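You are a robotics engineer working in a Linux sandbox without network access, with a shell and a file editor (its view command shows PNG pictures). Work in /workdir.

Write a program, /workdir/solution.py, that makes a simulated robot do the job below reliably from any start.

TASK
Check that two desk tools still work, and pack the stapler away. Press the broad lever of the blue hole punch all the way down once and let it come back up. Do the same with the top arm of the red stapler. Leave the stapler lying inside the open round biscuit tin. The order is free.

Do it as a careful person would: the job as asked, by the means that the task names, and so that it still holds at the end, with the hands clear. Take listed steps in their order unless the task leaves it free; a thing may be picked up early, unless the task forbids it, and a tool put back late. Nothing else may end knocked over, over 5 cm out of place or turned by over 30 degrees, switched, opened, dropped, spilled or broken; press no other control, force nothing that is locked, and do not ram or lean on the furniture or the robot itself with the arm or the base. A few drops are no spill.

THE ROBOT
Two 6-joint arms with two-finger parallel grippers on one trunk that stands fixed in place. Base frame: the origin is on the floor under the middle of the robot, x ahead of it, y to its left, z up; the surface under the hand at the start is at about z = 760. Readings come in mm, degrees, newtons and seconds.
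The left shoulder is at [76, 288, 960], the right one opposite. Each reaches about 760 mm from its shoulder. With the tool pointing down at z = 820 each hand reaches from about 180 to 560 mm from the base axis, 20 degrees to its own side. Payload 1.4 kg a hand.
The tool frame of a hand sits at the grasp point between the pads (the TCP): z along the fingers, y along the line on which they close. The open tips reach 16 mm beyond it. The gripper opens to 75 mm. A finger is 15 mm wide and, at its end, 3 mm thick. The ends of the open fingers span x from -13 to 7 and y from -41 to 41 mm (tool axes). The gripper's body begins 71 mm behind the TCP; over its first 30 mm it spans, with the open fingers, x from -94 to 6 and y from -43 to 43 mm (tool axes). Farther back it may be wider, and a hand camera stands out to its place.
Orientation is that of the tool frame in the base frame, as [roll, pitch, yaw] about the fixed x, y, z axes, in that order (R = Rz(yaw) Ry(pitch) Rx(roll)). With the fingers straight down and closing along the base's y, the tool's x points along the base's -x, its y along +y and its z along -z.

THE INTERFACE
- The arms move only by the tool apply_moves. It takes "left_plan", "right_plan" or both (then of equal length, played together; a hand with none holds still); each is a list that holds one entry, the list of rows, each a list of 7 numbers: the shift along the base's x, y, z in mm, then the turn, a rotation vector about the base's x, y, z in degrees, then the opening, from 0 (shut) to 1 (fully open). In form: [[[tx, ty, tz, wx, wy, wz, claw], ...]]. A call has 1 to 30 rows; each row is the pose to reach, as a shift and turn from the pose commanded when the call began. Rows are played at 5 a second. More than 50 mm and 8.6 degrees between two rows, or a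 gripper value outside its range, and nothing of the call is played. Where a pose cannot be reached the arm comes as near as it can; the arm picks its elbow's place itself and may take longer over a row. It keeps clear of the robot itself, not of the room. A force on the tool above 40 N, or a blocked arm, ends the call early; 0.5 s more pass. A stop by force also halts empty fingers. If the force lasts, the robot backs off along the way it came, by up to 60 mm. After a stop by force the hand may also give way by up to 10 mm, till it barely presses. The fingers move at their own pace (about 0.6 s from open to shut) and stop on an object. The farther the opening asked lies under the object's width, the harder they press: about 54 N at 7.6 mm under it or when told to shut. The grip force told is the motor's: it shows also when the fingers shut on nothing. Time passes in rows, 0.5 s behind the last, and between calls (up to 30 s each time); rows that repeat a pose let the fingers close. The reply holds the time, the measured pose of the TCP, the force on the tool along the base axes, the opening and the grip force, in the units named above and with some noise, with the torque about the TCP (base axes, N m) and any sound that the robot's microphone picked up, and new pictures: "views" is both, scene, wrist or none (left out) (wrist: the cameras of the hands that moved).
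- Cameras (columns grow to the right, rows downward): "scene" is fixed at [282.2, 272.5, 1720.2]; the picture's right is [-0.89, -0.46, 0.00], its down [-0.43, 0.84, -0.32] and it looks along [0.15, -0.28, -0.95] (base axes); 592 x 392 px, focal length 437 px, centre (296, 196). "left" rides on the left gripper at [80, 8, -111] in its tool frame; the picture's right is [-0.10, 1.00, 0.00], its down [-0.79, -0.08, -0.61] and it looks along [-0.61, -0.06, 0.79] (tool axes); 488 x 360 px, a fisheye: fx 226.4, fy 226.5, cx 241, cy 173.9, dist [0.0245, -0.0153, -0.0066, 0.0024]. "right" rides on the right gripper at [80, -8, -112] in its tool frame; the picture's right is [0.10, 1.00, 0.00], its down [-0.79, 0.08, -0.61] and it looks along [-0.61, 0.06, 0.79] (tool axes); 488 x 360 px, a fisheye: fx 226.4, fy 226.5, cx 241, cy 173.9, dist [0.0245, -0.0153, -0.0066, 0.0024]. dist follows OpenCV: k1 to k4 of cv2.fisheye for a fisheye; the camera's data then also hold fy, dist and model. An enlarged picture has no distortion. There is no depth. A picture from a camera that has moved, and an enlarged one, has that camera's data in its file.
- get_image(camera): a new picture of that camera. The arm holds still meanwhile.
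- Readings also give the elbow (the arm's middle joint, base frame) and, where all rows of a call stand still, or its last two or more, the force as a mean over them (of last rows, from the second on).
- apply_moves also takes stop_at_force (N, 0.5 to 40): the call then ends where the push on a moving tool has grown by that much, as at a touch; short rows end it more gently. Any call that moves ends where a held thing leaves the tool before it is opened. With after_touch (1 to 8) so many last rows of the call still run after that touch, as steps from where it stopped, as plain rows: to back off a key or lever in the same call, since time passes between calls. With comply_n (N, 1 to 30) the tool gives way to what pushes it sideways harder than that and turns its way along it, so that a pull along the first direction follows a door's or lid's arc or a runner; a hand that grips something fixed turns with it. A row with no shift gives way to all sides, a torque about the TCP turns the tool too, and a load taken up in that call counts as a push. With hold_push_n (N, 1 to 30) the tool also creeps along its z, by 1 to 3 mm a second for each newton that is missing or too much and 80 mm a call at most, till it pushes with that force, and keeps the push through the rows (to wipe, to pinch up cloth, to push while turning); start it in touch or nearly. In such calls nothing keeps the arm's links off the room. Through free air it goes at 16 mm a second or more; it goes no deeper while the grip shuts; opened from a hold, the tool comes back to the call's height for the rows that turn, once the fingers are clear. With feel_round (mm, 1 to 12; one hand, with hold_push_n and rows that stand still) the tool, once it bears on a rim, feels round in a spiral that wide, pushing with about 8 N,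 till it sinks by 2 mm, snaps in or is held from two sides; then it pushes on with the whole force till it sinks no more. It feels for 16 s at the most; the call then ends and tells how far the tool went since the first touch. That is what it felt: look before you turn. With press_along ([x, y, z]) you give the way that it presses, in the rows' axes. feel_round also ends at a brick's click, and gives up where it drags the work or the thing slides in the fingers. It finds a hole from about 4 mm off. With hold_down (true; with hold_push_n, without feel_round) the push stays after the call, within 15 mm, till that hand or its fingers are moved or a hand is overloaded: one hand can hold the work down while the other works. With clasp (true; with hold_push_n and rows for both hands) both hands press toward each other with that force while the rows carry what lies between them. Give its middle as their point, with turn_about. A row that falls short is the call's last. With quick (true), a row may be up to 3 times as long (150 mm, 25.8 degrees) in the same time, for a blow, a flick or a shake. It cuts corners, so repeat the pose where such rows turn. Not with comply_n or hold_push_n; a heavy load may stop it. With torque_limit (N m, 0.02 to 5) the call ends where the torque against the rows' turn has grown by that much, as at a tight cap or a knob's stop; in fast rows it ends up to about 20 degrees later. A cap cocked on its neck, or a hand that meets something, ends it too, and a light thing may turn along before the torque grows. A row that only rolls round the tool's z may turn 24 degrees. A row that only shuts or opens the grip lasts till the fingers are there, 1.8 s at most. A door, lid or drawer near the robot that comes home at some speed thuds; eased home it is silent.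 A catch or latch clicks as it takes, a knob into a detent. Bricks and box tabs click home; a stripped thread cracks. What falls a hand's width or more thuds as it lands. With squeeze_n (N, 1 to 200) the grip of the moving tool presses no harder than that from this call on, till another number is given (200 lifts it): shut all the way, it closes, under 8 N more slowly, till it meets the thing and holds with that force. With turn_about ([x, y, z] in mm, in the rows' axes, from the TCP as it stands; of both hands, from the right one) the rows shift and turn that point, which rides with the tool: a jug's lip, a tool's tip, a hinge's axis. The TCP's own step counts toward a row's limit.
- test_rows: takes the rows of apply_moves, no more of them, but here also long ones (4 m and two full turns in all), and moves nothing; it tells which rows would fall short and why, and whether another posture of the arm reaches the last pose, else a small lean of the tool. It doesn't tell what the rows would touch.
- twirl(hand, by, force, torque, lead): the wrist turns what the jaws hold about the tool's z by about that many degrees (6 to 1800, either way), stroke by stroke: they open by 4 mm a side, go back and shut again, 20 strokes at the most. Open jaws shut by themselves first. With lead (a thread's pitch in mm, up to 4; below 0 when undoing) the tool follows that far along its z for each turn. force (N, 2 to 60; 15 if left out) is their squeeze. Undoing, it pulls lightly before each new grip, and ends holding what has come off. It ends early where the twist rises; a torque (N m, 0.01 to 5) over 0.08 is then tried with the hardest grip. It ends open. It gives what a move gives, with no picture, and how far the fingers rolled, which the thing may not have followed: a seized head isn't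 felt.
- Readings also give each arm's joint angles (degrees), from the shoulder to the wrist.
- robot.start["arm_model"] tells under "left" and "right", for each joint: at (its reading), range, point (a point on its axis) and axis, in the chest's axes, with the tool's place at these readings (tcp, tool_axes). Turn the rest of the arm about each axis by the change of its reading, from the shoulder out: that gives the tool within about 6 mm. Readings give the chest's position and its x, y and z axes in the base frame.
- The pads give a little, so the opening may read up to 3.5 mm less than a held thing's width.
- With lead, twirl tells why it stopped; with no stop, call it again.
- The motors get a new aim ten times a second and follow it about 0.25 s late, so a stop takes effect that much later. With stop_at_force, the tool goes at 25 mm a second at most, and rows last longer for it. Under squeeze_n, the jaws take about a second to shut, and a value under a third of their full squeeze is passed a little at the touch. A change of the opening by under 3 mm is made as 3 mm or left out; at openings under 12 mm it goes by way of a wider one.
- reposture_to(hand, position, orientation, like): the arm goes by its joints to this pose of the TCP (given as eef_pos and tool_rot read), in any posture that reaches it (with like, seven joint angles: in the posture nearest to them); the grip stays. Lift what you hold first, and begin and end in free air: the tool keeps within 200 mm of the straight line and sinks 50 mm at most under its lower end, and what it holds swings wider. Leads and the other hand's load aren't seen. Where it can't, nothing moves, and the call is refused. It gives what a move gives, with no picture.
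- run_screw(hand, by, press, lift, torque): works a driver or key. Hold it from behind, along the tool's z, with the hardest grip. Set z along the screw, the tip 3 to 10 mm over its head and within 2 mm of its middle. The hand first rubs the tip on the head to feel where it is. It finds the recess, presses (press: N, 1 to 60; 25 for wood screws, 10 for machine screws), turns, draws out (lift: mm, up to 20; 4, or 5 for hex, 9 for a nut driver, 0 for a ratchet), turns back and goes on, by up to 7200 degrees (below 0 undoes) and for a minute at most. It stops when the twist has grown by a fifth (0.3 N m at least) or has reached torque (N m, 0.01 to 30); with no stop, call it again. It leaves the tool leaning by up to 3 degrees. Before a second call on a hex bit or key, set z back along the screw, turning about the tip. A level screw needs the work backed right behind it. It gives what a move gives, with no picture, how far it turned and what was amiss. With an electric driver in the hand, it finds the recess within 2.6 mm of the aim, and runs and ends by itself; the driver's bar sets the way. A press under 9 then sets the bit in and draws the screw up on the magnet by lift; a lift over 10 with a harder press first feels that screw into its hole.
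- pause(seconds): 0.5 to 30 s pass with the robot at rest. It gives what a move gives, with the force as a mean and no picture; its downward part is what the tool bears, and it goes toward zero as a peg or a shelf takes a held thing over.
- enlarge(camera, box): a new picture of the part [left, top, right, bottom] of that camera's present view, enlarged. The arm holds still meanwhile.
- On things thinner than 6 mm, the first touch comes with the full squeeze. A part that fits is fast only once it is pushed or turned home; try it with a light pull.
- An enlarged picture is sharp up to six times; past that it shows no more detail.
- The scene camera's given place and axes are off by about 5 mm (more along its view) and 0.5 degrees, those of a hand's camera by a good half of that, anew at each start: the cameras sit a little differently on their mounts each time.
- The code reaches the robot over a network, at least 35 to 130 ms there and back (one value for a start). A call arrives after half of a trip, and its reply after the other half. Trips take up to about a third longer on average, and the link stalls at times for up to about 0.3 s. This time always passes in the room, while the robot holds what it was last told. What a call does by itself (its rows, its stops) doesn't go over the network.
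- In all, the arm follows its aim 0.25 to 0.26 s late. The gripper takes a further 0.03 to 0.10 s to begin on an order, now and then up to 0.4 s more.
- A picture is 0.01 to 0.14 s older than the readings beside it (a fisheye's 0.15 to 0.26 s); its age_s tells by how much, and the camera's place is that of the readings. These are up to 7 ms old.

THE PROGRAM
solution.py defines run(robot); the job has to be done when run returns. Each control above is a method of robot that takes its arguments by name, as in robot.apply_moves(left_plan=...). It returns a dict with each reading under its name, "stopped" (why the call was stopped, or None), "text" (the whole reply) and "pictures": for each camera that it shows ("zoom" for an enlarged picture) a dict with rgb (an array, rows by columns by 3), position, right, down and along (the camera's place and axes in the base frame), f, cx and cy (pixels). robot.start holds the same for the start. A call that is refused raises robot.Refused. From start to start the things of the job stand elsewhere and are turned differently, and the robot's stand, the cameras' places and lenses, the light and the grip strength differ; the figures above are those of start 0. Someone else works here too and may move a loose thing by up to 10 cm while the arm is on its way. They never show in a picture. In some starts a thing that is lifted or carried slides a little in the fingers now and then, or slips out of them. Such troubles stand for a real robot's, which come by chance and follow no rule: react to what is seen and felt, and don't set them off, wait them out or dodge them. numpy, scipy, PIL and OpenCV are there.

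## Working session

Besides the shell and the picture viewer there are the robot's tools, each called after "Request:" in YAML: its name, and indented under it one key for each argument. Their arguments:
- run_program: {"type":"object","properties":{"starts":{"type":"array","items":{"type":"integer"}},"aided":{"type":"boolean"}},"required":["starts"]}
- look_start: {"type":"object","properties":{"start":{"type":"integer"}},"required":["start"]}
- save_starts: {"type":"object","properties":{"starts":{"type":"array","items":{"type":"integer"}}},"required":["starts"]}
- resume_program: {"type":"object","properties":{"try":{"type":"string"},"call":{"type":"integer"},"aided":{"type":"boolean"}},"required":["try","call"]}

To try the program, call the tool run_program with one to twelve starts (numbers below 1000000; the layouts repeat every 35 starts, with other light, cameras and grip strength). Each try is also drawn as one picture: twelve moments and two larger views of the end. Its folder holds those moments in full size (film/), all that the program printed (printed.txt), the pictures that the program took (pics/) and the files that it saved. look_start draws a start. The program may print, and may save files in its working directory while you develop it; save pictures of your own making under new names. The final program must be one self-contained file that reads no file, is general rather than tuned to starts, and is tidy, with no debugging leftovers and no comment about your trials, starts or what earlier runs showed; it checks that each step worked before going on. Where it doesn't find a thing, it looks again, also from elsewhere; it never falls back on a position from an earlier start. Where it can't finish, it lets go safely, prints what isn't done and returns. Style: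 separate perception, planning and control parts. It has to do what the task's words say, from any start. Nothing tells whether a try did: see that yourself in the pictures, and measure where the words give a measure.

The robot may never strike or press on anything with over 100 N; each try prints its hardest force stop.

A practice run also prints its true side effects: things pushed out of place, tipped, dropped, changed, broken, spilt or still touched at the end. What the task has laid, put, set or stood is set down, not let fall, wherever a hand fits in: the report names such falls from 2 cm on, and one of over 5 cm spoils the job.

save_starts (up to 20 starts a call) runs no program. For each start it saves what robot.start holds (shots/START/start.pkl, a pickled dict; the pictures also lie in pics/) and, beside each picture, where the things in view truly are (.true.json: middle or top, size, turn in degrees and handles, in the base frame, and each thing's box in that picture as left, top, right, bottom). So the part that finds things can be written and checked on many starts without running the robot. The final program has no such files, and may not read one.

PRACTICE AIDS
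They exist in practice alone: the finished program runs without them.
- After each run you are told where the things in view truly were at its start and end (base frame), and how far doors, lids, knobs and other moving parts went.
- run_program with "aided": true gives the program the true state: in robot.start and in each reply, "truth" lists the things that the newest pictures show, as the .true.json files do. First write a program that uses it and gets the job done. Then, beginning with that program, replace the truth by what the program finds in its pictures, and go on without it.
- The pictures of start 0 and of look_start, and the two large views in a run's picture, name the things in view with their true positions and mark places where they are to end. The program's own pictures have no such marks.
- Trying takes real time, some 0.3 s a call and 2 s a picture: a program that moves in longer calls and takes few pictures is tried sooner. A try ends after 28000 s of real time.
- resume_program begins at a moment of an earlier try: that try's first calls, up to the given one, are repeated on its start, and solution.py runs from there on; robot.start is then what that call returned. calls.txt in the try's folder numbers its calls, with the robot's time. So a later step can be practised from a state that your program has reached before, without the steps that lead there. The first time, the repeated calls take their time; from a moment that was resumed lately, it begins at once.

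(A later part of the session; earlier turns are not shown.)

View /workdir/dev/m2.png

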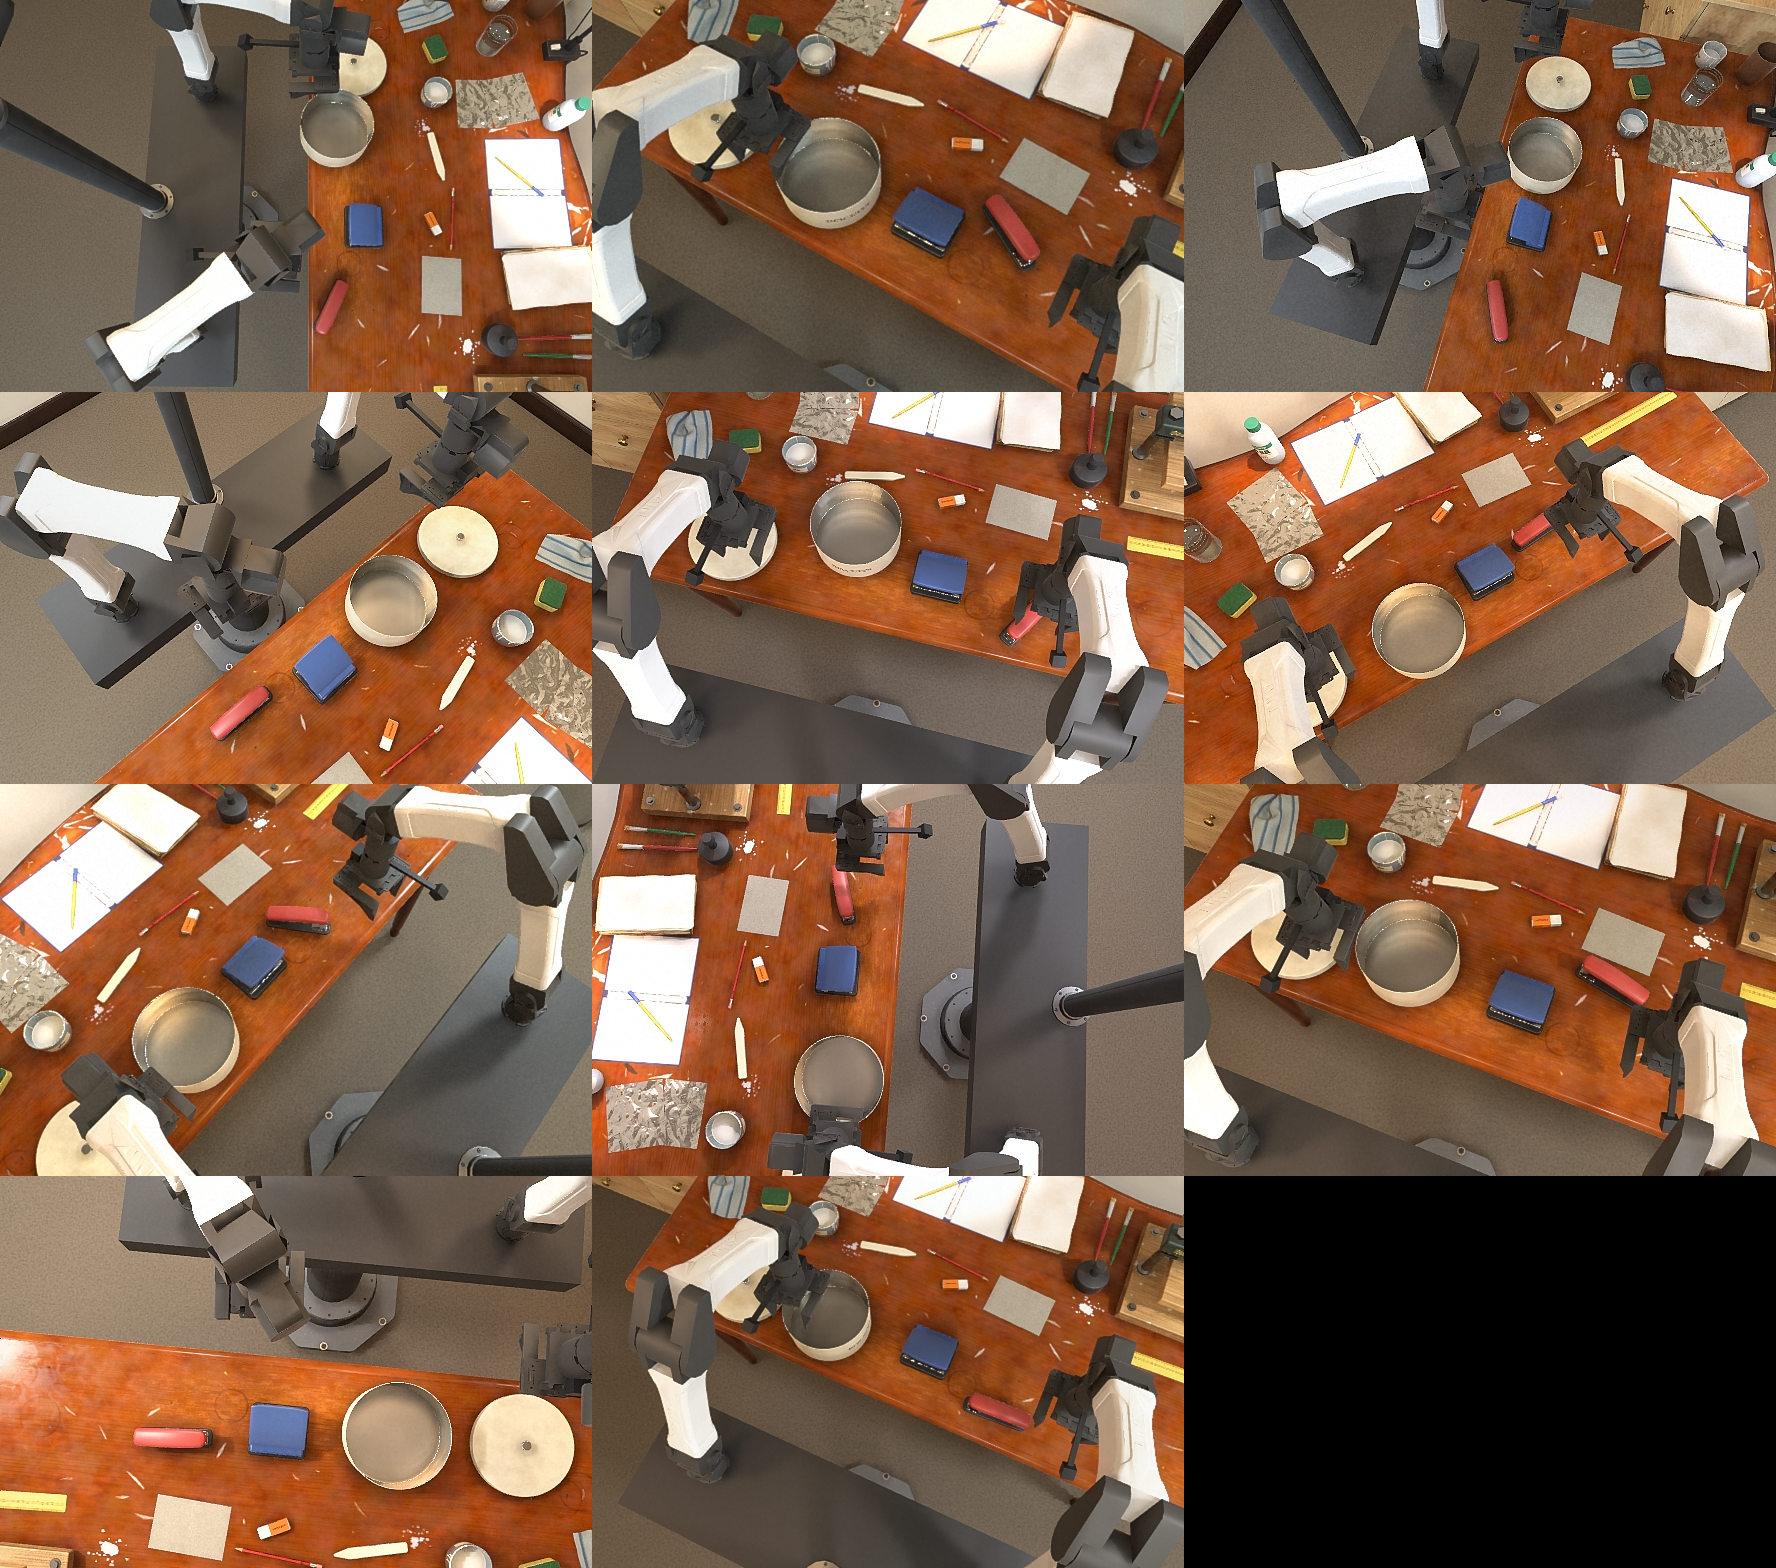

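```bash
cd /workdir; cat > dev/lst.py <<'E'
import json,pickle,sys,glob,os
for s in sorted(int(os.path.basename(d)) for d in glob.glob('shots/*')):
    if len(sys.argv)>1 and s<int(sys.argv[1]): continue
    T={}
    for c in ['left','right','scene']:
        for t in json.load(open(f'shots/{s}/pics/000_{c}.true.json'))['things']: T[t['name']]=t
    st=pickle.load(open(f'shots/{s}/start.pkl','rb'))
    sc=st['pictures']['scene']
    print('==',s,'cam',sc['position'],sc['along'],sc['f'],'L',st['left_eef_pos'],'R',st['right_eef_pos'],st['chest position'])
    for n,t in T.items():
        if n in('ruler','grey board'): continue
        print('   ',n,{k:v for k,v in t.items() if k not in('name','box','moves','now','tilt')})
E
python3 dev/lst.py
```

```text
== 0 cam [ 282.2  272.5 1720.2] [ 0.1466 -0.2842 -0.9475] 437.1 L [232.2, 142.9, 1034.4] R [398.9, -300.5, 884.6] [-0.0, 0.0, 960.1]
    hole punch lever {'centre': [530.0, 0.0, 818.0], 'handles': [[503.0, 0.0, 832.0]], 'axis': [0.0, -1.0, 0.0], 'pivot': [569.0, 0.0, 794.0], 'shut_open': [0.0, 16.0]}
    stapler arm {'centre': [505.0, -152.0, 801.0], 'handles': [[542.0, -133.0, 816.0]], 'axis': [-0.45, 0.89, 0.0], 'pivot': [453.0, -178.0, 784.0], 'shut_open': [0.0, 9.0]}
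    stapler {'centre': [506.0, -151.0, 776.0], 'size': [150.0, 38.0, 32.0], 'yaw': -153.0, 'foot_top_z': [760.0, 792.0]}
    biscuit tin {'centre': [499.0, 232.0, 802.0], 'size': [196.0, 196.0, 85.0], 'yaw': 10.0, 'foot_top_z': [760.0, 845.0]}
    hole punch {'centre': [540.0, 0.0, 779.0], 'size': [115.0, 105.0, 38.0], 'yaw': -90.0, 'foot_top_z': [760.0, 798.0]}
== 1 cam [ 190.  -153.5 1788.1] [ 0.0973  0.1716 -0.9803] 428.2 L [397.5, 300.3, 885.1] R [395.5, -302.6, 884.3] [0.1, -0.0, 960.1]
    hole punch lever {'centre': [430.0, -50.0, 818.0], 'handles': [[403.0, -50.0, 832.0]], 'axis': [0.0, -1.0, 0.0], 'pivot': [469.0, -50.0, 794.0], 'shut_open': [0.0, 16.0]}
    stapler arm {'centre': [375.0, -278.0, 801.0], 'handles': [[397.0, -313.0, 816.0]], 'axis': [0.86, 0.52, 0.0], 'pivot': [345.0, -229.0, 784.0], 'shut_open': [0.0, 9.0]}
    stapler {'centre': [376.0, -279.0, 776.0], 'size': [150.0, 38.0, 32.0], 'yaw': 121.0, 'foot_top_z': [760.0, 792.0]}
    biscuit tin {'centre': [396.0, 162.0, 802.0], 'size': [196.0, 196.0, 85.0], 'yaw': 50.0, 'foot_top_z': [760.0, 845.0]}
    lid {'centre': [420.0, 430.0, 777.0], 'size': [202.0, 202.0, 34.0], 'yaw': -90.0, 'foot_top_z': [760.0, 794.0], 'handles': [[420.0, 430.0, 789.0]]}
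    hole punch {'centre': [440.0, -50.0, 779.0], 'size': [115.0, 105.0, 38.0], 'yaw': -90.0, 'foot_top_z': [760.0, 798.0]}
    glue pot {'centre': [655.0, 335.0, 783.0], 'size': [80.0, 78.0, 45.0], 'yaw': -90.0, 'foot_top_z': [760.0, 805.0]}
    bone folder {'centre': [654.0, 152.0, 763.0], 'size': [145.0, 22.0, 7.0], 'yaw': -78.0, 'foot_top_z': [760.0, 767.0]}
    sponge {'centre': [665.0, 480.0, 775.0], 'corners': [[697.0, 457.0, 788.0], [675.0, 518.0, 773.0], [633.0, 503.0, 788.0], [655.0, 442.0, 788.0]], 'top_z': 790.0}
    eraser {'centre': [630.0, -40.0, 766.0], 'size': [62.0, 22.0, 12.0], 'yaw': -65.0, 'foot_top_z': [760.0, 772.0]}
    foil sheet {'centre': [774.0, 315.0, 761.0], 'corners': [[823.0, 239.0, 760.0], [825.0, 389.0, 761.0], [726.0, 390.0, 761.0], [723.0, 241.0, 760.0]], 'top_z': 762.0, 'own_corners': [[726.0, 390.0, 761.0], [723.0, 241.0, 760.0], [823.0, 239.0, 760.0], [825.0, 389.0, 761.0]], 'lies_open': 1.0}
    iron weight {'centre': [778.0, -338.0, 799.0], 'size': [80.0, 80.0, 78.0], 'yaw': -90.0, 'foot_top_z': [760.0, 838.0]}
    pencil {'centre': [685.0, -25.0, 764.0], 'size': [172.0, 8.0, 8.0], 'yaw': -96.0, 'foot_top_z': [760.0, 768.0]}
    cotton rag {'centre': [646.0, 624.0, 770.0], 'corners': [[737.0, 605.0, 761.0], [688.0, 693.0, 770.0], [561.0, 616.0, 772.0], [581.0, 543.0, 761.0]], 'top_z': 787.0, 'own_corners': [[684.0, 668.0, 761.0], [737.0, 605.0, 761.0], [581.0, 543.0, 761.0], [607.0, 651.0, 765.0]], 'lies_open': 0.64}
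== 2 cam [ 338.6  180.6 1768.8] [-0.0205 -0.1553 -0.9877] 454.6 L [230.4, 144.2, 1034.7] R [398.1, -302.4, 884.7] [0.0, -0.2, 959.8]
    hole punch lever {'centre': [430.0, 0.0, 818.0], 'handles': [[403.0, 0.0, 832.0]], 'axis': [0.0, -1.0, 0.0], 'pivot': [469.0, 0.0, 794.0], 'shut_open': [0.0, 16.0]}
    stapler arm {'centre': [444.0, -128.0, 801.0], 'handles': [[403.0, -123.0, 816.0]], 'axis': [-0.13, -0.99, 0.0], 'pivot': [501.0, -136.0, 784.0], 'shut_open': [0.0, 9.0]}
    stapler {'centre': [443.0, -128.0, 776.0], 'size': [150.0, 38.0, 32.0], 'yaw': -8.0, 'foot_top_z': [760.0, 792.0]}
    biscuit tin {'centre': [405.0, 223.0, 802.0], 'size': [196.0, 196.0, 85.0], 'yaw': -63.0, 'foot_top_z': [760.0, 845.0]}
    hole punch {'centre': [440.0, 0.0, 779.0], 'size': [115.0, 105.0, 38.0], 'yaw': -90.0, 'foot_top_z': [760.0, 798.0]}
    iron weight {'centre': [778.0, -288.0, 799.0], 'size': [80.0, 80.0, 78.0], 'yaw': -90.0, 'foot_top_z': [760.0, 838.0]}
    eraser {'centre': [630.0, 10.0, 766.0], 'size': [62.0, 22.0, 12.0], 'yaw': -65.0, 'foot_top_z': [760.0, 772.0]}
== 3 cam [ 240.9   -5.1 1784.1] [ 0.1067 -0.0051 -0.9943] 538.5 L [397.7, 301.3, 885.2] R [394.3, -303.1, 884.3] [0.2, 0.1, 959.8]
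    hole punch lever {'centre': [480.0, -50.0, 818.0], 'handles': [[453.0, -50.0, 832.0]], 'axis': [0.0, -1.0, 0.0], 'pivot': [519.0, -50.0, 794.0], 'shut_open': [0.0, 16.0]}
    stapler arm {'centre': [408.0, -239.0, 801.0], 'handles': [[389.0, -202.0, 816.0]], 'axis': [-0.89, -0.46, 0.0], 'pivot': [434.0, -290.0, 784.0], 'shut_open': [0.0, 9.0]}
    stapler {'centre': [407.0, -238.0, 776.0], 'size': [150.0, 38.0, 32.0], 'yaw': -63.0, 'foot_top_z': [760.0, 792.0]}
    biscuit tin {'centre': [448.0, 159.0, 802.0], 'size': [196.0, 196.0, 85.0], 'yaw': -124.0, 'foot_top_z': [760.0, 845.0]}
    lid {'centre': [470.0, 430.0, 777.0], 'size': [202.0, 202.0, 34.0], 'yaw': -90.0, 'foot_top_z': [760.0, 794.0], 'handles': [[470.0, 430.0, 789.0]]}
    hole punch {'centre': [490.0, -50.0, 779.0], 'size': [115.0, 105.0, 38.0], 'yaw': -90.0, 'foot_top_z': [760.0, 798.0]}
    glue pot {'centre': [705.0, 335.0, 783.0], 'size': [80.0, 78.0, 45.0], 'yaw': -90.0, 'foot_top_z': [760.0, 805.0]}
    bone folder {'centre': [704.0, 152.0, 763.0], 'size': [145.0, 22.0, 7.0], 'yaw': -78.0, 'foot_top_z': [760.0, 767.0]}
    sponge {'centre': [715.0, 480.0, 775.0], 'corners': [[747.0, 457.0, 788.0], [725.0, 518.0, 773.0], [683.0, 503.0, 788.0], [705.0, 442.0, 788.0]], 'top_z': 790.0}
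    eraser {'centre': [680.0, -40.0, 766.0], 'size': [62.0, 22.0, 12.0], 'yaw': -65.0, 'foot_top_z': [760.0, 772.0]}
    foil sheet {'centre': [824.0, 315.0, 761.0], 'corners': [[873.0, 239.0, 760.0], [875.0, 389.0, 761.0], [776.0, 390.0, 761.0], [773.0, 241.0, 760.0]], 'top_z': 762.0, 'own_corners': [[776.0, 390.0, 761.0], [773.0, 241.0, 760.0], [873.0, 239.0, 760.0], [875.0, 389.0, 761.0]], 'lies_open': 1.0}
    iron weight {'centre': [828.0, -338.0, 799.0], 'size': [80.0, 80.0, 78.0], 'yaw': -90.0, 'foot_top_z': [760.0, 838.0]}
== 4 cam [ 134.3 -134.2 1708.7] [ 0.2788  0.19   -0.9414] 397.6 L [396.1, 300.7, 887.1] R [395.8, -300.3, 884.4] [-0.1, 0.0, 960.0]
    hole punch lever {'centre': [430.0, 0.0, 818.0], 'handles': [[403.0, 0.0, 832.0]], 'axis': [0.0, -1.0, 0.0], 'pivot': [469.0, 0.0, 794.0], 'shut_open': [0.0, 16.0]}
    stapler arm {'centre': [384.0, -142.0, 801.0], 'handles': [[420.0, -121.0, 816.0]], 'axis': [-0.49, 0.87, 0.0], 'pivot': [334.0, -170.0, 784.0], 'shut_open': [0.0, 9.0]}
    stapler {'centre': [385.0, -141.0, 776.0], 'size': [150.0, 38.0, 32.0], 'yaw': -150.0, 'foot_top_z': [760.0, 792.0]}
    biscuit tin {'centre': [475.0, 198.0, 802.0], 'size': [196.0, 196.0, 85.0], 'yaw': 175.0, 'foot_top_z': [760.0, 845.0]}
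    lid {'centre': [420.0, 480.0, 777.0], 'size': [202.0, 202.0, 34.0], 'yaw': -90.0, 'foot_top_z': [760.0, 794.0], 'handles': [[420.0, 480.0, 789.0]]}
    glue pot {'centre': [655.0, 385.0, 783.0], 'size': [80.0, 78.0, 45.0], 'yaw': -90.0, 'foot_top_z': [760.0, 805.0]}
    bone folder {'centre': [654.0, 202.0, 763.0], 'size': [145.0, 22.0, 7.0], 'yaw': -78.0, 'foot_top_z': [760.0, 767.0]}
    hole punch {'centre': [440.0, 0.0, 779.0], 'size': [115.0, 105.0, 38.0], 'yaw': -90.0, 'foot_top_z': [760.0, 798.0]}
    sponge {'centre': [665.0, 530.0, 775.0], 'corners': [[697.0, 507.0, 788.0], [675.0, 568.0, 773.0], [633.0, 553.0, 788.0], [655.0, 492.0, 788.0]], 'top_z': 790.0}
    eraser {'centre': [630.0, 10.0, 766.0], 'size': [62.0, 22.0, 12.0], 'yaw': -65.0, 'foot_top_z': [760.0, 772.0]}
    iron weight {'centre': [778.0, -288.0, 799.0], 'size': [80.0, 80.0, 78.0], 'yaw': -90.0, 'foot_top_z': [760.0, 838.0]}
    foil sheet {'centre': [774.0, 365.0, 761.0], 'corners': [[823.0, 289.0, 760.0], [825.0, 439.0, 761.0], [726.0, 440.0, 761.0], [723.0, 291.0, 760.0]], 'top_z': 762.0, 'own_corners': [[726.0, 440.0, 761.0], [723.0, 291.0, 760.0], [823.0, 289.0, 760.0], [825.0, 439.0, 761.0]], 'lies_open': 1.0}
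    pencil {'centre': [685.0, 25.0, 764.0], 'size': [172.0, 8.0, 8.0], 'yaw': -96.0, 'foot_top_z': [760.0, 768.0]}
== 5 cam [ 141.5   90.6 1780.7] [ 0.3083 -0.1181 -0.9439] 529.9 L [396.2, 297.5, 885.2] R [398.3, -299.2, 884.6] [-0.1, -0.1, 959.8]
    hole punch lever {'centre': [480.0, -50.0, 818.0], 'handles': [[453.0, -50.0, 832.0]], 'axis': [0.0, -1.0, 0.0], 'pivot': [519.0, -50.0, 794.0], 'shut_open': [0.0, 16.0]}
    stapler arm {'centre': [528.0, -253.0, 801.0], 'handles': [[493.0, -232.0, 816.0]], 'axis': [-0.51, -0.86, 0.0], 'pivot': [578.0, -282.0, 784.0], 'shut_open': [0.0, 9.0]}
    stapler {'centre': [527.0, -252.0, 776.0], 'size': [150.0, 38.0, 32.0], 'yaw': -30.0, 'foot_top_z': [760.0, 792.0]}
    biscuit tin {'centre': [472.0, 172.0, 802.0], 'size': [196.0, 196.0, 85.0], 'yaw': 81.0, 'foot_top_z': [760.0, 845.0]}
    lid {'centre': [470.0, 430.0, 777.0], 'size': [202.0, 202.0, 34.0], 'yaw': -90.0, 'foot_top_z': [760.0, 794.0], 'handles': [[470.0, 430.0, 789.0]]}
    hole punch {'centre': [490.0, -50.0, 779.0], 'size': [115.0, 105.0, 38.0], 'yaw': -90.0, 'foot_top_z': [760.0, 798.0]}
    glue pot {'centre': [705.0, 335.0, 783.0], 'size': [80.0, 78.0, 45.0], 'yaw': -90.0, 'foot_top_z': [760.0, 805.0]}
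    bone folder {'centre': [704.0, 152.0, 763.0], 'size': [145.0, 22.0, 7.0], 'yaw': -78.0, 'foot_top_z': [760.0, 767.0]}
    sponge {'centre': [715.0, 480.0, 775.0], 'corners': [[747.0, 457.0, 788.0], [725.0, 518.0, 773.0], [683.0, 503.0, 788.0], [705.0, 442.0, 788.0]], 'top_z': 790.0}
    eraser {'centre': [680.0, -40.0, 766.0], 'size': [62.0, 22.0, 12.0], 'yaw': -65.0, 'foot_top_z': [760.0, 772.0]}
    iron weight {'centre': [828.0, -338.0, 799.0], 'size': [80.0, 80.0, 78.0], 'yaw': -90.0, 'foot_top_z': [760.0, 838.0]}
    foil sheet {'centre': [824.0, 315.0, 761.0], 'corners': [[873.0, 239.0, 760.0], [875.0, 389.0, 761.0], [776.0, 390.0, 761.0], [773.0, 241.0, 760.0]], 'top_z': 762.0, 'own_corners': [[776.0, 390.0, 761.0], [773.0, 241.0, 760.0], [873.0, 239.0, 760.0], [875.0, 389.0, 761.0]], 'lies_open': 1.0}
== 6 cam [ 520.   290.8 1734.8] [-0.219  -0.3726 -0.9018] 538.5 L [398.4, 301.2, 885.7] R [398.1, -297.3, 884.6] [-0.0, -0.1, 959.9]
    hole punch lever {'centre': [530.0, -100.0, 818.0], 'handles': [[503.0, -100.0, 832.0]], 'axis': [0.0, -1.0, 0.0], 'pivot': [569.0, -100.0, 794.0], 'shut_open': [0.0, 16.0]}
    stapler arm {'centre': [445.0, -271.0, 801.0], 'handles': [[461.0, -233.0, 816.0]], 'axis': [-0.93, 0.38, 0.0], 'pivot': [424.0, -325.0, 784.0], 'shut_open': [0.0, 9.0]}
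    stapler {'centre': [446.0, -270.0, 776.0], 'size': [150.0, 38.0, 32.0], 'yaw': -112.0, 'foot_top_z': [760.0, 792.0]}
    biscuit tin {'centre': [488.0, 132.0, 802.0], 'size': [196.0, 196.0, 85.0], 'yaw': -69.0, 'foot_top_z': [760.0, 845.0]}
    lid {'centre': [520.0, 380.0, 777.0], 'size': [202.0, 202.0, 34.0], 'yaw': -90.0, 'foot_top_z': [760.0, 794.0], 'handles': [[520.0, 380.0, 789.0]]}
    hole punch {'centre': [540.0, -100.0, 779.0], 'size': [115.0, 105.0, 38.0], 'yaw': -90.0, 'foot_top_z': [760.0, 798.0]}
    glue pot {'centre': [755.0, 285.0, 783.0], 'size': [80.0, 78.0, 45.0], 'yaw': -90.0, 'foot_top_z': [760.0, 805.0]}
    sponge {'centre': [765.0, 430.0, 775.0], 'corners': [[797.0, 407.0, 788.0], [775.0, 468.0, 773.0], [733.0, 453.0, 788.0], [755.0, 392.0, 788.0]], 'top_z': 790.0}
    eraser {'centre': [730.0, -90.0, 766.0], 'size': [62.0, 22.0, 12.0], 'yaw': -65.0, 'foot_top_z': [760.0, 772.0]}
    bone folder {'centre': [754.0, 102.0, 763.0], 'size': [145.0, 22.0, 7.0], 'yaw': -78.0, 'foot_top_z': [760.0, 767.0]}
== 7 cam [ 220.8  -79.2 1776.1] [ 0.1928  0.1243 -0.9733] 538.5 L [399.4, 299.6, 885.6] R [397.3, -299.7, 884.3] [-0.0, 0.1, 960.0]
    hole punch lever {'centre': [480.0, 0.0, 818.0], 'handles': [[453.0, 0.0, 832.0]], 'axis': [0.0, -1.0, 0.0], 'pivot': [519.0, 0.0, 794.0], 'shut_open': [0.0, 16.0]}
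    stapler arm {'centre': [546.0, -188.0, 801.0], 'handles': [[511.0, -210.0, 816.0]], 'axis': [0.54, -0.84, 0.0], 'pivot': [595.0, -157.0, 784.0], 'shut_open': [0.0, 9.0]}
    stapler {'centre': [545.0, -189.0, 776.0], 'size': [150.0, 38.0, 32.0], 'yaw': 32.0, 'foot_top_z': [760.0, 792.0]}
    biscuit tin {'centre': [438.0, 200.0, 802.0], 'size': [196.0, 196.0, 85.0], 'yaw': -9.0, 'foot_top_z': [760.0, 845.0]}
    lid {'centre': [470.0, 480.0, 777.0], 'size': [202.0, 202.0, 34.0], 'yaw': -90.0, 'foot_top_z': [760.0, 794.0], 'handles': [[470.0, 480.0, 789.0]]}
    hole punch {'centre': [490.0, 0.0, 779.0], 'size': [115.0, 105.0, 38.0], 'yaw': -90.0, 'foot_top_z': [760.0, 798.0]}
    glue pot {'centre': [705.0, 385.0, 783.0], 'size': [80.0, 78.0, 45.0], 'yaw': -90.0, 'foot_top_z': [760.0, 805.0]}
    bone folder {'centre': [704.0, 202.0, 763.0], 'size': [145.0, 22.0, 7.0], 'yaw': -78.0, 'foot_top_z': [760.0, 767.0]}
    sponge {'centre': [715.0, 530.0, 775.0], 'corners': [[747.0, 507.0, 788.0], [725.0, 568.0, 773.0], [683.0, 553.0, 788.0], [705.0, 492.0, 788.0]], 'top_z': 790.0}
    eraser {'centre': [680.0, 10.0, 766.0], 'size': [62.0, 22.0, 12.0], 'yaw': -65.0, 'foot_top_z': [760.0, 772.0]}
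    iron weight {'centre': [828.0, -288.0, 799.0], 'size': [80.0, 80.0, 78.0], 'yaw': -90.0, 'foot_top_z': [760.0, 838.0]}
    foil sheet {'centre': [824.0, 365.0, 761.0], 'corners': [[873.0, 289.0, 760.0], [875.0, 439.0, 761.0], [776.0, 440.0, 761.0], [773.0, 291.0, 760.0]], 'top_z': 762.0, 'own_corners': [[776.0, 440.0, 761.0], [773.0, 291.0, 760.0], [873.0, 289.0, 760.0], [875.0, 439.0, 761.0]], 'lies_open': 1.0}
    pencil {'centre': [735.0, 25.0, 764.0], 'size': [172.0, 8.0, 8.0], 'yaw': -96.0, 'foot_top_z': [760.0, 768.0]}
== 8 cam [ 493.1 -474.9 2065.1] [-0.1514  0.3494 -0.9247] 526.8 L [306.5, 299.8, 1033.3] R [233.2, -140.3, 1034.8] [-0.1, 0.1, 959.9]
    hole punch lever {'centre': [480.0, -50.0, 818.0], 'handles': [[453.0, -50.0, 832.0]], 'axis': [0.0, -1.0, 0.0], 'pivot': [519.0, -50.0, 794.0], 'shut_open': [0.0, 16.0]}
    stapler arm {'centre': [418.0, -270.0, 801.0], 'handles': [[391.0, -302.0, 816.0]], 'axis': [0.77, -0.64, 0.0], 'pivot': [455.0, -226.0, 784.0], 'shut_open': [0.0, 9.0]}
    stapler {'centre': [417.0, -271.0, 776.0], 'size': [150.0, 38.0, 32.0], 'yaw': 50.0, 'foot_top_z': [760.0, 792.0]}
    biscuit tin {'centre': [454.0, 191.0, 802.0], 'size': [196.0, 196.0, 85.0], 'yaw': 163.0, 'foot_top_z': [760.0, 845.0]}
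    lid {'centre': [470.0, 430.0, 777.0], 'size': [202.0, 202.0, 34.0], 'yaw': -90.0, 'foot_top_z': [760.0, 794.0], 'handles': [[470.0, 430.0, 789.0]]}
    hole punch {'centre': [490.0, -50.0, 779.0], 'size': [115.0, 105.0, 38.0], 'yaw': -90.0, 'foot_top_z': [760.0, 798.0]}
== 9 cam [ 298.3 -166.5 1802.1] [-0.0011  0.2016 -0.9795] 383.6 L [298.7, 246.4, 1033.7] R [228.1, -146.8, 1034.4] [0.0, -0.1, 960.0]
    hole punch lever {'centre': [480.0, -50.0, 818.0], 'handles': [[453.0, -50.0, 832.0]], 'axis': [0.0, -1.0, 0.0], 'pivot': [519.0, -50.0, 794.0], 'shut_open': [0.0, 16.0]}
< truncated lines 104-124 >
... 'pivot': [389.0, -228.0, 784.0], 'shut_open': [0.0, 9.0]}
    stapler {'centre': [412.0, -282.0, 776.0], 'size': [150.0, 38.0, 32.0], 'yaw': 113.0, 'foot_top_z': [760.0, 792.0]}
    biscuit tin {'centre': [427.0, 151.0, 802.0], 'size': [196.0, 196.0, 85.0], 'yaw': -174.0, 'foot_top_z': [760.0, 845.0]}
    lid {'centre': [420.0, 430.0, 777.0], 'size': [202.0, 202.0, 34.0], 'yaw': -90.0, 'foot_top_z': [760.0, 794.0], 'handles': [[420.0, 430.0, 789.0]]}
    hole punch {'centre': [440.0, -50.0, 779.0], 'size': [115.0, 105.0, 38.0], 'yaw': -90.0, 'foot_top_z': [760.0, 798.0]}
    glue pot {'centre': [655.0, 335.0, 783.0], 'size': [80.0, 78.0, 45.0], 'yaw': -90.0, 'foot_top_z': [760.0, 805.0]}
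== 12 cam [ 542.3 -235.1 1732.5] [-0.2907  0.2545 -0.9224] 427.2 L [305.9, 300.0, 1032.5] R [235.5, -139.0, 1034.7] [-0.1, -0.2, 960.1]
    hole punch lever {'centre': [430.0, -50.0, 818.0], 'handles': [[403.0, -50.0, 832.0]], 'axis': [0.0, -1.0, 0.0], 'pivot': [469.0, -50.0, 794.0], 'shut_open': [0.0, 16.0]}
    stapler arm {'centre': [389.0, -247.0, 801.0], 'handles': [[390.0, -206.0, 816.0]], 'axis': [-1.0, 0.02, 0.0], 'pivot': [388.0, -305.0, 784.0], 'shut_open': [0.0, 9.0]}
    stapler {'centre': [389.0, -246.0, 776.0], 'size': [150.0, 38.0, 32.0], 'yaw': -91.0, 'foot_top_z': [760.0, 792.0]}
    biscuit tin {'centre': [423.0, 166.0, 802.0], 'size': [196.0, 196.0, 85.0], 'yaw': 173.0, 'foot_top_z': [760.0, 845.0]}
    lid {'centre': [420.0, 430.0, 777.0], 'size': [202.0, 202.0, 34.0], 'yaw': -90.0, 'foot_top_z': [760.0, 794.0], 'handles': [[420.0, 430.0, 789.0]]}
    hole punch {'centre': [440.0, -50.0, 779.0], 'size': [115.0, 105.0, 38.0], 'yaw': -90.0, 'foot_top_z': [760.0, 798.0]}
    glue pot {'centre': [655.0, 335.0, 783.0], 'size': [80.0, 78.0, 45.0], 'yaw': -90.0, 'foot_top_z': [760.0, 805.0]}
== 13 cam [ 151.4  -70.1 1774.7] [ 0.2773  0.0713 -0.9581] 469.2 L [397.7, 300.7, 885.9] R [399.5, -301.1, 884.2] [0.2, -0.0, 960.0]
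    hole punch lever {'centre': [480.0, -100.0, 818.0], 'handles': [[453.0, -100.0, 832.0]], 'axis': [0.0, -1.0, 0.0], 'pivot': [519.0, -100.0, 794.0], 'shut_open': [0.0, 16.0]}
    stapler arm {'centre': [443.0, -307.0, 801.0], 'handles': [[408.0, -285.0, 816.0]], 'axis': [-0.53, -0.85, 0.0], 'pivot': [492.0, -337.0, 784.0], 'shut_open': [0.0, 9.0]}
    stapler {'centre': [442.0, -306.0, 776.0], 'size': [150.0, 38.0, 32.0], 'yaw': -32.0, 'foot_top_z': [760.0, 792.0]}
    biscuit tin {'centre': [543.0, 102.0, 802.0], 'size': [196.0, 196.0, 85.0], 'yaw': -82.0, 'foot_top_z': [760.0, 845.0]}
    lid {'centre': [470.0, 380.0, 777.0], 'size': [202.0, 202.0, 34.0], 'yaw': -90.0, 'foot_top_z': [760.0, 794.0], 'handles': [[470.0, 380.0, 789.0]]}
    hole punch {'centre': [490.0, -100.0, 779.0], 'size': [115.0, 105.0, 38.0], 'yaw': -90.0, 'foot_top_z': [760.0, 798.0]}
    glue pot {'centre': [705.0, 285.0, 783.0], 'size': [80.0, 78.0, 45.0], 'yaw': -90.0, 'foot_top_z': [760.0, 805.0]}
    sponge {'centre': [715.0, 430.0, 775.0], 'corners': [[747.0, 407.0, 788.0], [725.0, 468.0, 773.0], [683.0, 453.0, 788.0], [705.0, 392.0, 788.0]], 'top_z': 790.0}
    eraser {'centre': [680.0, -90.0, 766.0], 'size': [62.0, 22.0, 12.0], 'yaw': -65.0, 'foot_top_z': [760.0, 772.0]}
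    bone folder {'centre': [704.0, 102.0, 763.0], 'size': [145.0, 22.0, 7.0], 'yaw': -78.0, 'foot_top_z': [760.0, 767.0]}
    cotton rag {'centre': [696.0, 574.0, 770.0], 'corners': [[787.0, 555.0, 761.0], [738.0, 643.0, 770.0], [611.0, 566.0, 772.0], [631.0, 493.0, 761.0]], 'top_z': 787.0, 'own_corners': [[734.0, 618.0, 761.0], [787.0, 555.0, 761.0], [631.0, 493.0, 761.0], [657.0, 601.0, 765.0]], 'lies_open': 0.64}
    pencil {'centre': [735.0, -75.0, 764.0], 'size': [172.0, 8.0, 8.0], 'yaw': -96.0, 'foot_top_z': [760.0, 768.0]}
    foil sheet {'centre': [824.0, 265.0, 761.0], 'corners': [[873.0, 189.0, 760.0], [875.0, 339.0, 761.0], [776.0, 340.0, 761.0], [773.0, 191.0, 760.0]], 'top_z': 762.0, 'own_corners': [[776.0, 340.0, 761.0], [773.0, 191.0, 760.0], [873.0, 189.0, 760.0], [875.0, 339.0, 761.0]], 'lies_open': 1.0}
    iron weight {'centre': [828.0, -388.0, 799.0], 'size': [80.0, 80.0, 78.0], 'yaw': -90.0, 'foot_top_z': [760.0, 838.0]}
== 14 cam [ 168.6  102.1 1801.7] [ 0.2645 -0.1578 -0.9514] 460.0 L [396.9, 299.4, 885.0] R [396.9, -300.7, 884.4] [0.0, -0.0, 960.1]
    hole punch lever {'centre': [480.0, -100.0, 818.0], 'handles': [[453.0, -100.0, 832.0]], 'axis': [0.0, -1.0, 0.0], 'pivot': [519.0, -100.0, 794.0], 'shut_open': [0.0, 16.0]}
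    stapler arm {'centre': [517.0, -268.0, 801.0], 'handles': [[521.0, -309.0, 816.0]], 'axis': [1.0, 0.09, 0.0], 'pivot': [512.0, -210.0, 784.0], 'shut_open': [0.0, 9.0]}
    stapler {'centre': [517.0, -269.0, 776.0], 'size': [150.0, 38.0, 32.0], 'yaw': 95.0, 'foot_top_z': [760.0, 792.0]}
    biscuit tin {'centre': [430.0, 98.0, 802.0], 'size': [196.0, 196.0, 85.0], 'yaw': 3.0, 'foot_top_z': [760.0, 845.0]}
    lid {'centre': [470.0, 380.0, 777.0], 'size': [202.0, 202.0, 34.0], 'yaw': -90.0, 'foot_top_z': [760.0, 794.0], 'handles': [[470.0, 380.0, 789.0]]}
    hole punch {'centre': [490.0, -100.0, 779.0], 'size': [115.0, 105.0, 38.0], 'yaw': -90.0, 'foot_top_z': [760.0, 798.0]}
    glue pot {'centre': [705.0, 285.0, 783.0], 'size': [80.0, 78.0, 45.0], 'yaw': -90.0, 'foot_top_z': [760.0, 805.0]}
    sponge {'centre': [715.0, 430.0, 775.0], 'corners': [[747.0, 407.0, 788.0], [725.0, 468.0, 773.0], [683.0, 453.0, 788.0], [705.0, 392.0, 788.0]], 'top_z': 790.0}
    eraser {'centre': [680.0, -90.0, 766.0], 'size': [62.0, 22.0, 12.0], 'yaw': -65.0, 'foot_top_z': [760.0, 772.0]}
    bone folder {'centre': [704.0, 102.0, 763.0], 'size': [145.0, 22.0, 7.0], 'yaw': -78.0, 'foot_top_z': [760.0, 767.0]}
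    cotton rag {'centre': [696.0, 574.0, 770.0], 'corners': [[787.0, 555.0, 761.0], [738.0, 643.0, 770.0], [611.0, 566.0, 772.0], [631.0, 493.0, 761.0]], 'top_z': 787.0, 'own_corners': [[734.0, 618.0, 761.0], [787.0, 555.0, 761.0], [631.0, 493.0, 761.0], [657.0, 601.0, 765.0]], 'lies_open': 0.64}
    pencil {'centre': [735.0, -75.0, 764.0], 'size': [172.0, 8.0, 8.0], 'yaw': -96.0, 'foot_top_z': [760.0, 768.0]}
    foil sheet {'centre': [824.0, 265.0, 761.0], 'corners': [[873.0, 189.0, 760.0], [875.0, 339.0, 761.0], [776.0, 340.0, 761.0], [773.0, 191.0, 760.0]], 'top_z': 762.0, 'own_corners': [[776.0, 340.0, 761.0], [773.0, 191.0, 760.0], [873.0, 189.0, 760.0], [875.0, 339.0, 761.0]], 'lies_open': 1.0}
== 15 cam [ 219.6  208.4 1718.4] [ 0.2448 -0.2798 -0.9283] 464.2 L [393.8, 300.7, 888.8] R [397.1, -300.7, 884.3] [-0.2, -0.2, 960.2]
    hole punch lever {'centre': [530.0, -50.0, 818.0], 'handles': [[503.0, -50.0, 832.0]], 'axis': [0.0, -1.0, 0.0], 'pivot': [569.0, -50.0, 794.0], 'shut_open': [0.0, 16.0]}
    stapler arm {'centre': [541.0, -200.0, 801.0], 'handles': [[506.0, -222.0, 816.0]], 'axis': [0.53, -0.85, 0.0], 'pivot': [590.0, -170.0, 784.0], 'shut_open': [0.0, 9.0]}
    stapler {'centre': [540.0, -201.0, 776.0], 'size': [150.0, 38.0, 32.0], 'yaw': 32.0, 'foot_top_z': [760.0, 792.0]}
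    biscuit tin {'centre': [521.0, 162.0, 802.0], 'size': [196.0, 196.0, 85.0], 'yaw': -167.0, 'foot_top_z': [760.0, 845.0]}
    lid {'centre': [520.0, 430.0, 777.0], 'size': [202.0, 202.0, 34.0], 'yaw': -90.0, 'foot_top_z': [760.0, 794.0], 'handles': [[520.0, 430.0, 789.0]]}
    hole punch {'centre': [540.0, -50.0, 779.0], 'size': [115.0, 105.0, 38.0], 'yaw': -90.0, 'foot_top_z': [760.0, 798.0]}
    glue pot {'centre': [755.0, 335.0, 783.0], 'size': [80.0, 78.0, 45.0], 'yaw': -90.0, 'foot_top_z': [760.0, 805.0]}
    bone folder {'centre': [754.0, 152.0, 763.0], 'size': [145.0, 22.0, 7.0], 'yaw': -78.0, 'foot_top_z': [760.0, 767.0]}
    sponge {'centre': [765.0, 480.0, 775.0], 'corners': [[797.0, 457.0, 788.0], [775.0, 518.0, 773.0], [733.0, 503.0, 788.0], [755.0, 442.0, 788.0]], 'top_z': 790.0}
    eraser {'centre': [730.0, -40.0, 766.0], 'size': [62.0, 22.0, 12.0], 'yaw': -65.0, 'foot_top_z': [760.0, 772.0]}
== 16 cam [ 352.9  124.8 1807.9] [ 0.013  -0.1541 -0.988 ] 432.8 L [397.3, 303.2, 885.7] R [398.1, -302.7, 884.6] [0.2, 0.0, 960.1]
    hole punch lever {'centre': [480.0, -50.0, 818.0], 'handles': [[453.0, -50.0, 832.0]], 'axis': [0.0, -1.0, 0.0], 'pivot': [519.0, -50.0, 794.0], 'shut_open': [0.0, 16.0]}
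    stapler arm {'centre': [494.0, -245.0, 801.0], 'handles': [[483.0, -206.0, 816.0]], 'axis': [-0.96, -0.28, 0.0], 'pivot': [511.0, -301.0, 784.0], 'shut_open': [0.0, 9.0]}
    stapler {'centre': [494.0, -244.0, 776.0], 'size': [150.0, 38.0, 32.0], 'yaw': -74.0, 'foot_top_z': [760.0, 792.0]}
    biscuit tin {'centre': [454.0, 203.0, 802.0], 'size': [196.0, 196.0, 85.0], 'yaw': -82.0, 'foot_top_z': [760.0, 845.0]}
    lid {'centre': [470.0, 430.0, 777.0], 'size': [202.0, 202.0, 34.0], 'yaw': -90.0, 'foot_top_z': [760.0, 794.0], 'handles': [[470.0, 430.0, 789.0]]}
    hole punch {'centre': [490.0, -50.0, 779.0], 'size': [115.0, 105.0, 38.0], 'yaw': -90.0, 'foot_top_z': [760.0, 798.0]}
    glue pot {'centre': [705.0, 335.0, 783.0], 'size': [80.0, 78.0, 45.0], 'yaw': -90.0, 'foot_top_z': [760.0, 805.0]}
    bone folder {'centre': [704.0, 152.0, 763.0], 'size': [145.0, 22.0, 7.0], 'yaw': -78.0, 'foot_top_z': [760.0, 767.0]}
    sponge {'centre': [715.0, 480.0, 775.0], 'corners': [[747.0, 457.0, 788.0], [725.0, 518.0, 773.0], [683.0, 503.0, 788.0], [705.0, 442.0, 788.0]], 'top_z': 790.0}
    eraser {'centre': [680.0, -40.0, 766.0], 'size': [62.0, 22.0, 12.0], 'yaw': -65.0, 'foot_top_z': [760.0, 772.0]}
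    iron weight {'centre': [828.0, -338.0, 799.0], 'size': [80.0, 80.0, 78.0], 'yaw': -90.0, 'foot_top_z': [760.0, 838.0]}
    foil sheet {'centre': [824.0, 315.0, 761.0], 'corners': [[873.0, 239.0, 760.0], [875.0, 389.0, 761.0], [776.0, 390.0, 761.0], [773.0, 241.0, 760.0]], 'top_z': 762.0, 'own_corners': [[776.0, 390.0, 761.0], [773.0, 241.0, 760.0], [873.0, 239.0, 760.0], [875.0, 389.0, 761.0]], 'lies_open': 1.0}
== 17 cam [ 146.3  -91.8 1770.2] [ 0.3342  0.1261 -0.934 ] 538.5 L [397.4, 300.6, 893.5] R [398.0, -299.5, 884.5] [-0.0, -0.1, 960.1]
    hole punch lever {'centre': [480.0, -50.0, 818.0], 'handles': [[453.0, -50.0, 832.0]], 'axis': [0.0, -1.0, 0.0], 'pivot': [519.0, -50.0, 794.0], 'shut_open': [0.0, 16.0]}
    stapler arm {'centre': [588.0, -207.0, 801.0], 'handles': [[596.0, -167.0, 816.0]], 'axis': [-0.98, 0.21, 0.0], 'pivot': [576.0, -264.0, 784.0], 'shut_open': [0.0, 9.0]}
    stapler {'centre': [588.0, -206.0, 776.0], 'size': [150.0, 38.0, 32.0], 'yaw': -102.0, 'foot_top_z': [760.0, 792.0]}
    biscuit tin {'centre': [496.0, 189.0, 802.0], 'size': [196.0, 196.0, 85.0], 'yaw': 80.0, 'foot_top_z': [760.0, 845.0]}
    lid {'centre': [470.0, 430.0, 777.0], 'size': [202.0, 202.0, 34.0], 'yaw': -90.0, 'foot_top_z': [760.0, 794.0], 'handles': [[470.0, 430.0, 789.0]]}
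    hole punch {'centre': [490.0, -50.0, 779.0], 'size': [115.0, 105.0, 38.0], 'yaw': -90.0, 'foot_top_z': [760.0, 798.0]}
    glue pot {'centre': [705.0, 335.0, 783.0], 'size': [80.0, 78.0, 45.0], 'yaw': -90.0, 'foot_top_z': [760.0, 805.0]}
    bone folder {'centre': [704.0, 152.0, 763.0], 'size': [145.0, 22.0, 7.0], 'yaw': -78.0, 'foot_top_z': [760.0, 767.0]}
    sponge {'centre': [715.0, 480.0, 775.0], 'corners': [[747.0, 457.0, 788.0], [725.0, 518.0, 773.0], [683.0, 503.0, 788.0], [705.0, 442.0, 788.0]], 'top_z': 790.0}
    eraser {'centre': [680.0, -40.0, 766.0], 'size': [62.0, 22.0, 12.0], 'yaw': -65.0, 'foot_top_z': [760.0, 772.0]}
    iron weight {'centre': [828.0, -338.0, 799.0], 'size': [80.0, 80.0, 78.0], 'yaw': -90.0, 'foot_top_z': [760.0, 838.0]}
    foil sheet {'centre': [824.0, 315.0, 761.0], 'corners': [[873.0, 239.0, 760.0], [875.0, 389.0, 761.0], [776.0, 390.0, 761.0], [773.0, 241.0, 760.0]], 'top_z': 762.0, 'own_corners': [[776.0, 390.0, 761.0], [773.0, 241.0, 760.0], [873.0, 239.0, 760.0], [875.0, 389.0, 761.0]], 'lies_open': 1.0}
== 18 cam [ 463.9  -58.  1834.1] [-0.0864 -0.0085 -0.9962] 538.5 L [305.2, 302.5, 1032.9] R [235.2, -136.3, 1034.5] [0.1, -0.0, 959.9]
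    hole punch lever {'centre': [480.0, -100.0, 818.0], 'handles': [[453.0, -100.0, 832.0]], 'axis': [0.0, -1.0, 0.0], 'pivot': [519.0, -100.0, 794.0], 'shut_open': [0.0, 16.0]}
    stapler arm {'centre': [523.0, -306.0, 801.0], 'handles': [[520.0, -264.0, 816.0]], 'axis': [-1.0, -0.07, 0.0], 'pivot': [527.0, -363.0, 784.0], 'shut_open': [0.0, 9.0]}
    stapler {'centre': [523.0, -304.0, 776.0], 'size': [150.0, 38.0, 32.0], 'yaw': -86.0, 'foot_top_z': [760.0, 792.0]}
    biscuit tin {'centre': [474.0, 123.0, 802.0], 'size': [196.0, 196.0, 85.0], 'yaw': -161.0, 'foot_top_z': [760.0, 845.0]}
    lid {'centre': [470.0, 380.0, 777.0], 'size': [202.0, 202.0, 34.0], 'yaw': -90.0, 'foot_top_z': [760.0, 794.0], 'handles': [[470.0, 380.0, 789.0]]}
    hole punch {'centre': [490.0, -100.0, 779.0], 'size': [115.0, 105.0, 38.0], 'yaw': -90.0, 'foot_top_z': [760.0, 798.0]}
== 19 cam [ 148.9  -50.9 1746.8] [ 0.2485  0.1126 -0.9621] 435.3 L [399.6, 298.0, 885.1] R [397.0, -300.0, 884.4] [-0.0, -0.1, 960.0]
    hole punch lever {'centre': [480.0, 0.0, 818.0], 'handles': [[453.0, 0.0, 832.0]], 'axis': [0.0, -1.0, 0.0], 'pivot': [519.0, 0.0, 794.0], 'shut_open': [0.0, 16.0]}
    stapler arm {'centre': [415.0, -195.0, 801.0], 'handles': [[413.0, -154.0, 816.0]], 'axis': [-1.0, -0.06, 0.0], 'pivot': [419.0, -253.0, 784.0], 'shut_open': [0.0, 9.0]}
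    stapler {'centre': [415.0, -194.0, 776.0], 'size': [150.0, 38.0, 32.0], 'yaw': -87.0, 'foot_top_z': [760.0, 792.0]}
    biscuit tin {'centre': [464.0, 249.0, 802.0], 'size': [196.0, 196.0, 85.0], 'yaw': -9.0, 'foot_top_z': [760.0, 845.0]}
    lid {'centre': [470.0, 480.0, 777.0], 'size': [202.0, 202.0, 34.0], 'yaw': -90.0, 'foot_top_z': [760.0, 794.0], 'handles': [[470.0, 480.0, 789.0]]}
    hole punch {'centre': [490.0, 0.0, 779.0], 'size': [115.0, 105.0, 38.0], 'yaw': -90.0, 'foot_top_z': [760.0, 798.0]}
    glue pot {'centre': [705.0, 385.0, 783.0], 'size': [80.0, 78.0, 45.0], 'yaw': -90.0, 'foot_top_z': [760.0, 805.0]}
    bone folder {'centre': [704.0, 202.0, 763.0], 'size': [145.0, 22.0, 7.0], 'yaw': -78.0, 'foot_top_z': [760.0, 767.0]}
    sponge {'centre': [715.0, 530.0, 775.0], 'corners': [[747.0, 507.0, 788.0], [725.0, 568.0, 773.0], [683.0, 553.0, 788.0], [705.0, 492.0, 788.0]], 'top_z': 790.0}
    eraser {'centre': [680.0, 10.0, 766.0], 'size': [62.0, 22.0, 12.0], 'yaw': -65.0, 'foot_top_z': [760.0, 772.0]}
    iron weight {'centre': [828.0, -288.0, 799.0], 'size': [80.0, 80.0, 78.0], 'yaw': -90.0, 'foot_top_z': [760.0, 838.0]}
    pencil {'centre': [735.0, 25.0, 764.0], 'size': [172.0, 8.0, 8.0], 'yaw': -96.0, 'foot_top_z': [760.0, 768.0]}
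    foil sheet {'centre': [824.0, 365.0, 761.0], 'corners': [[873.0, 289.0, 760.0], [875.0, 439.0, 761.0], [776.0, 440.0, 761.0], [773.0, 291.0, 760.0]], 'top_z': 762.0, 'own_corners': [[776.0, 440.0, 761.0], [773.0, 291.0, 760.0], [873.0, 289.0, 760.0], [875.0, 439.0, 761.0]], 'lies_open': 1.0}
```

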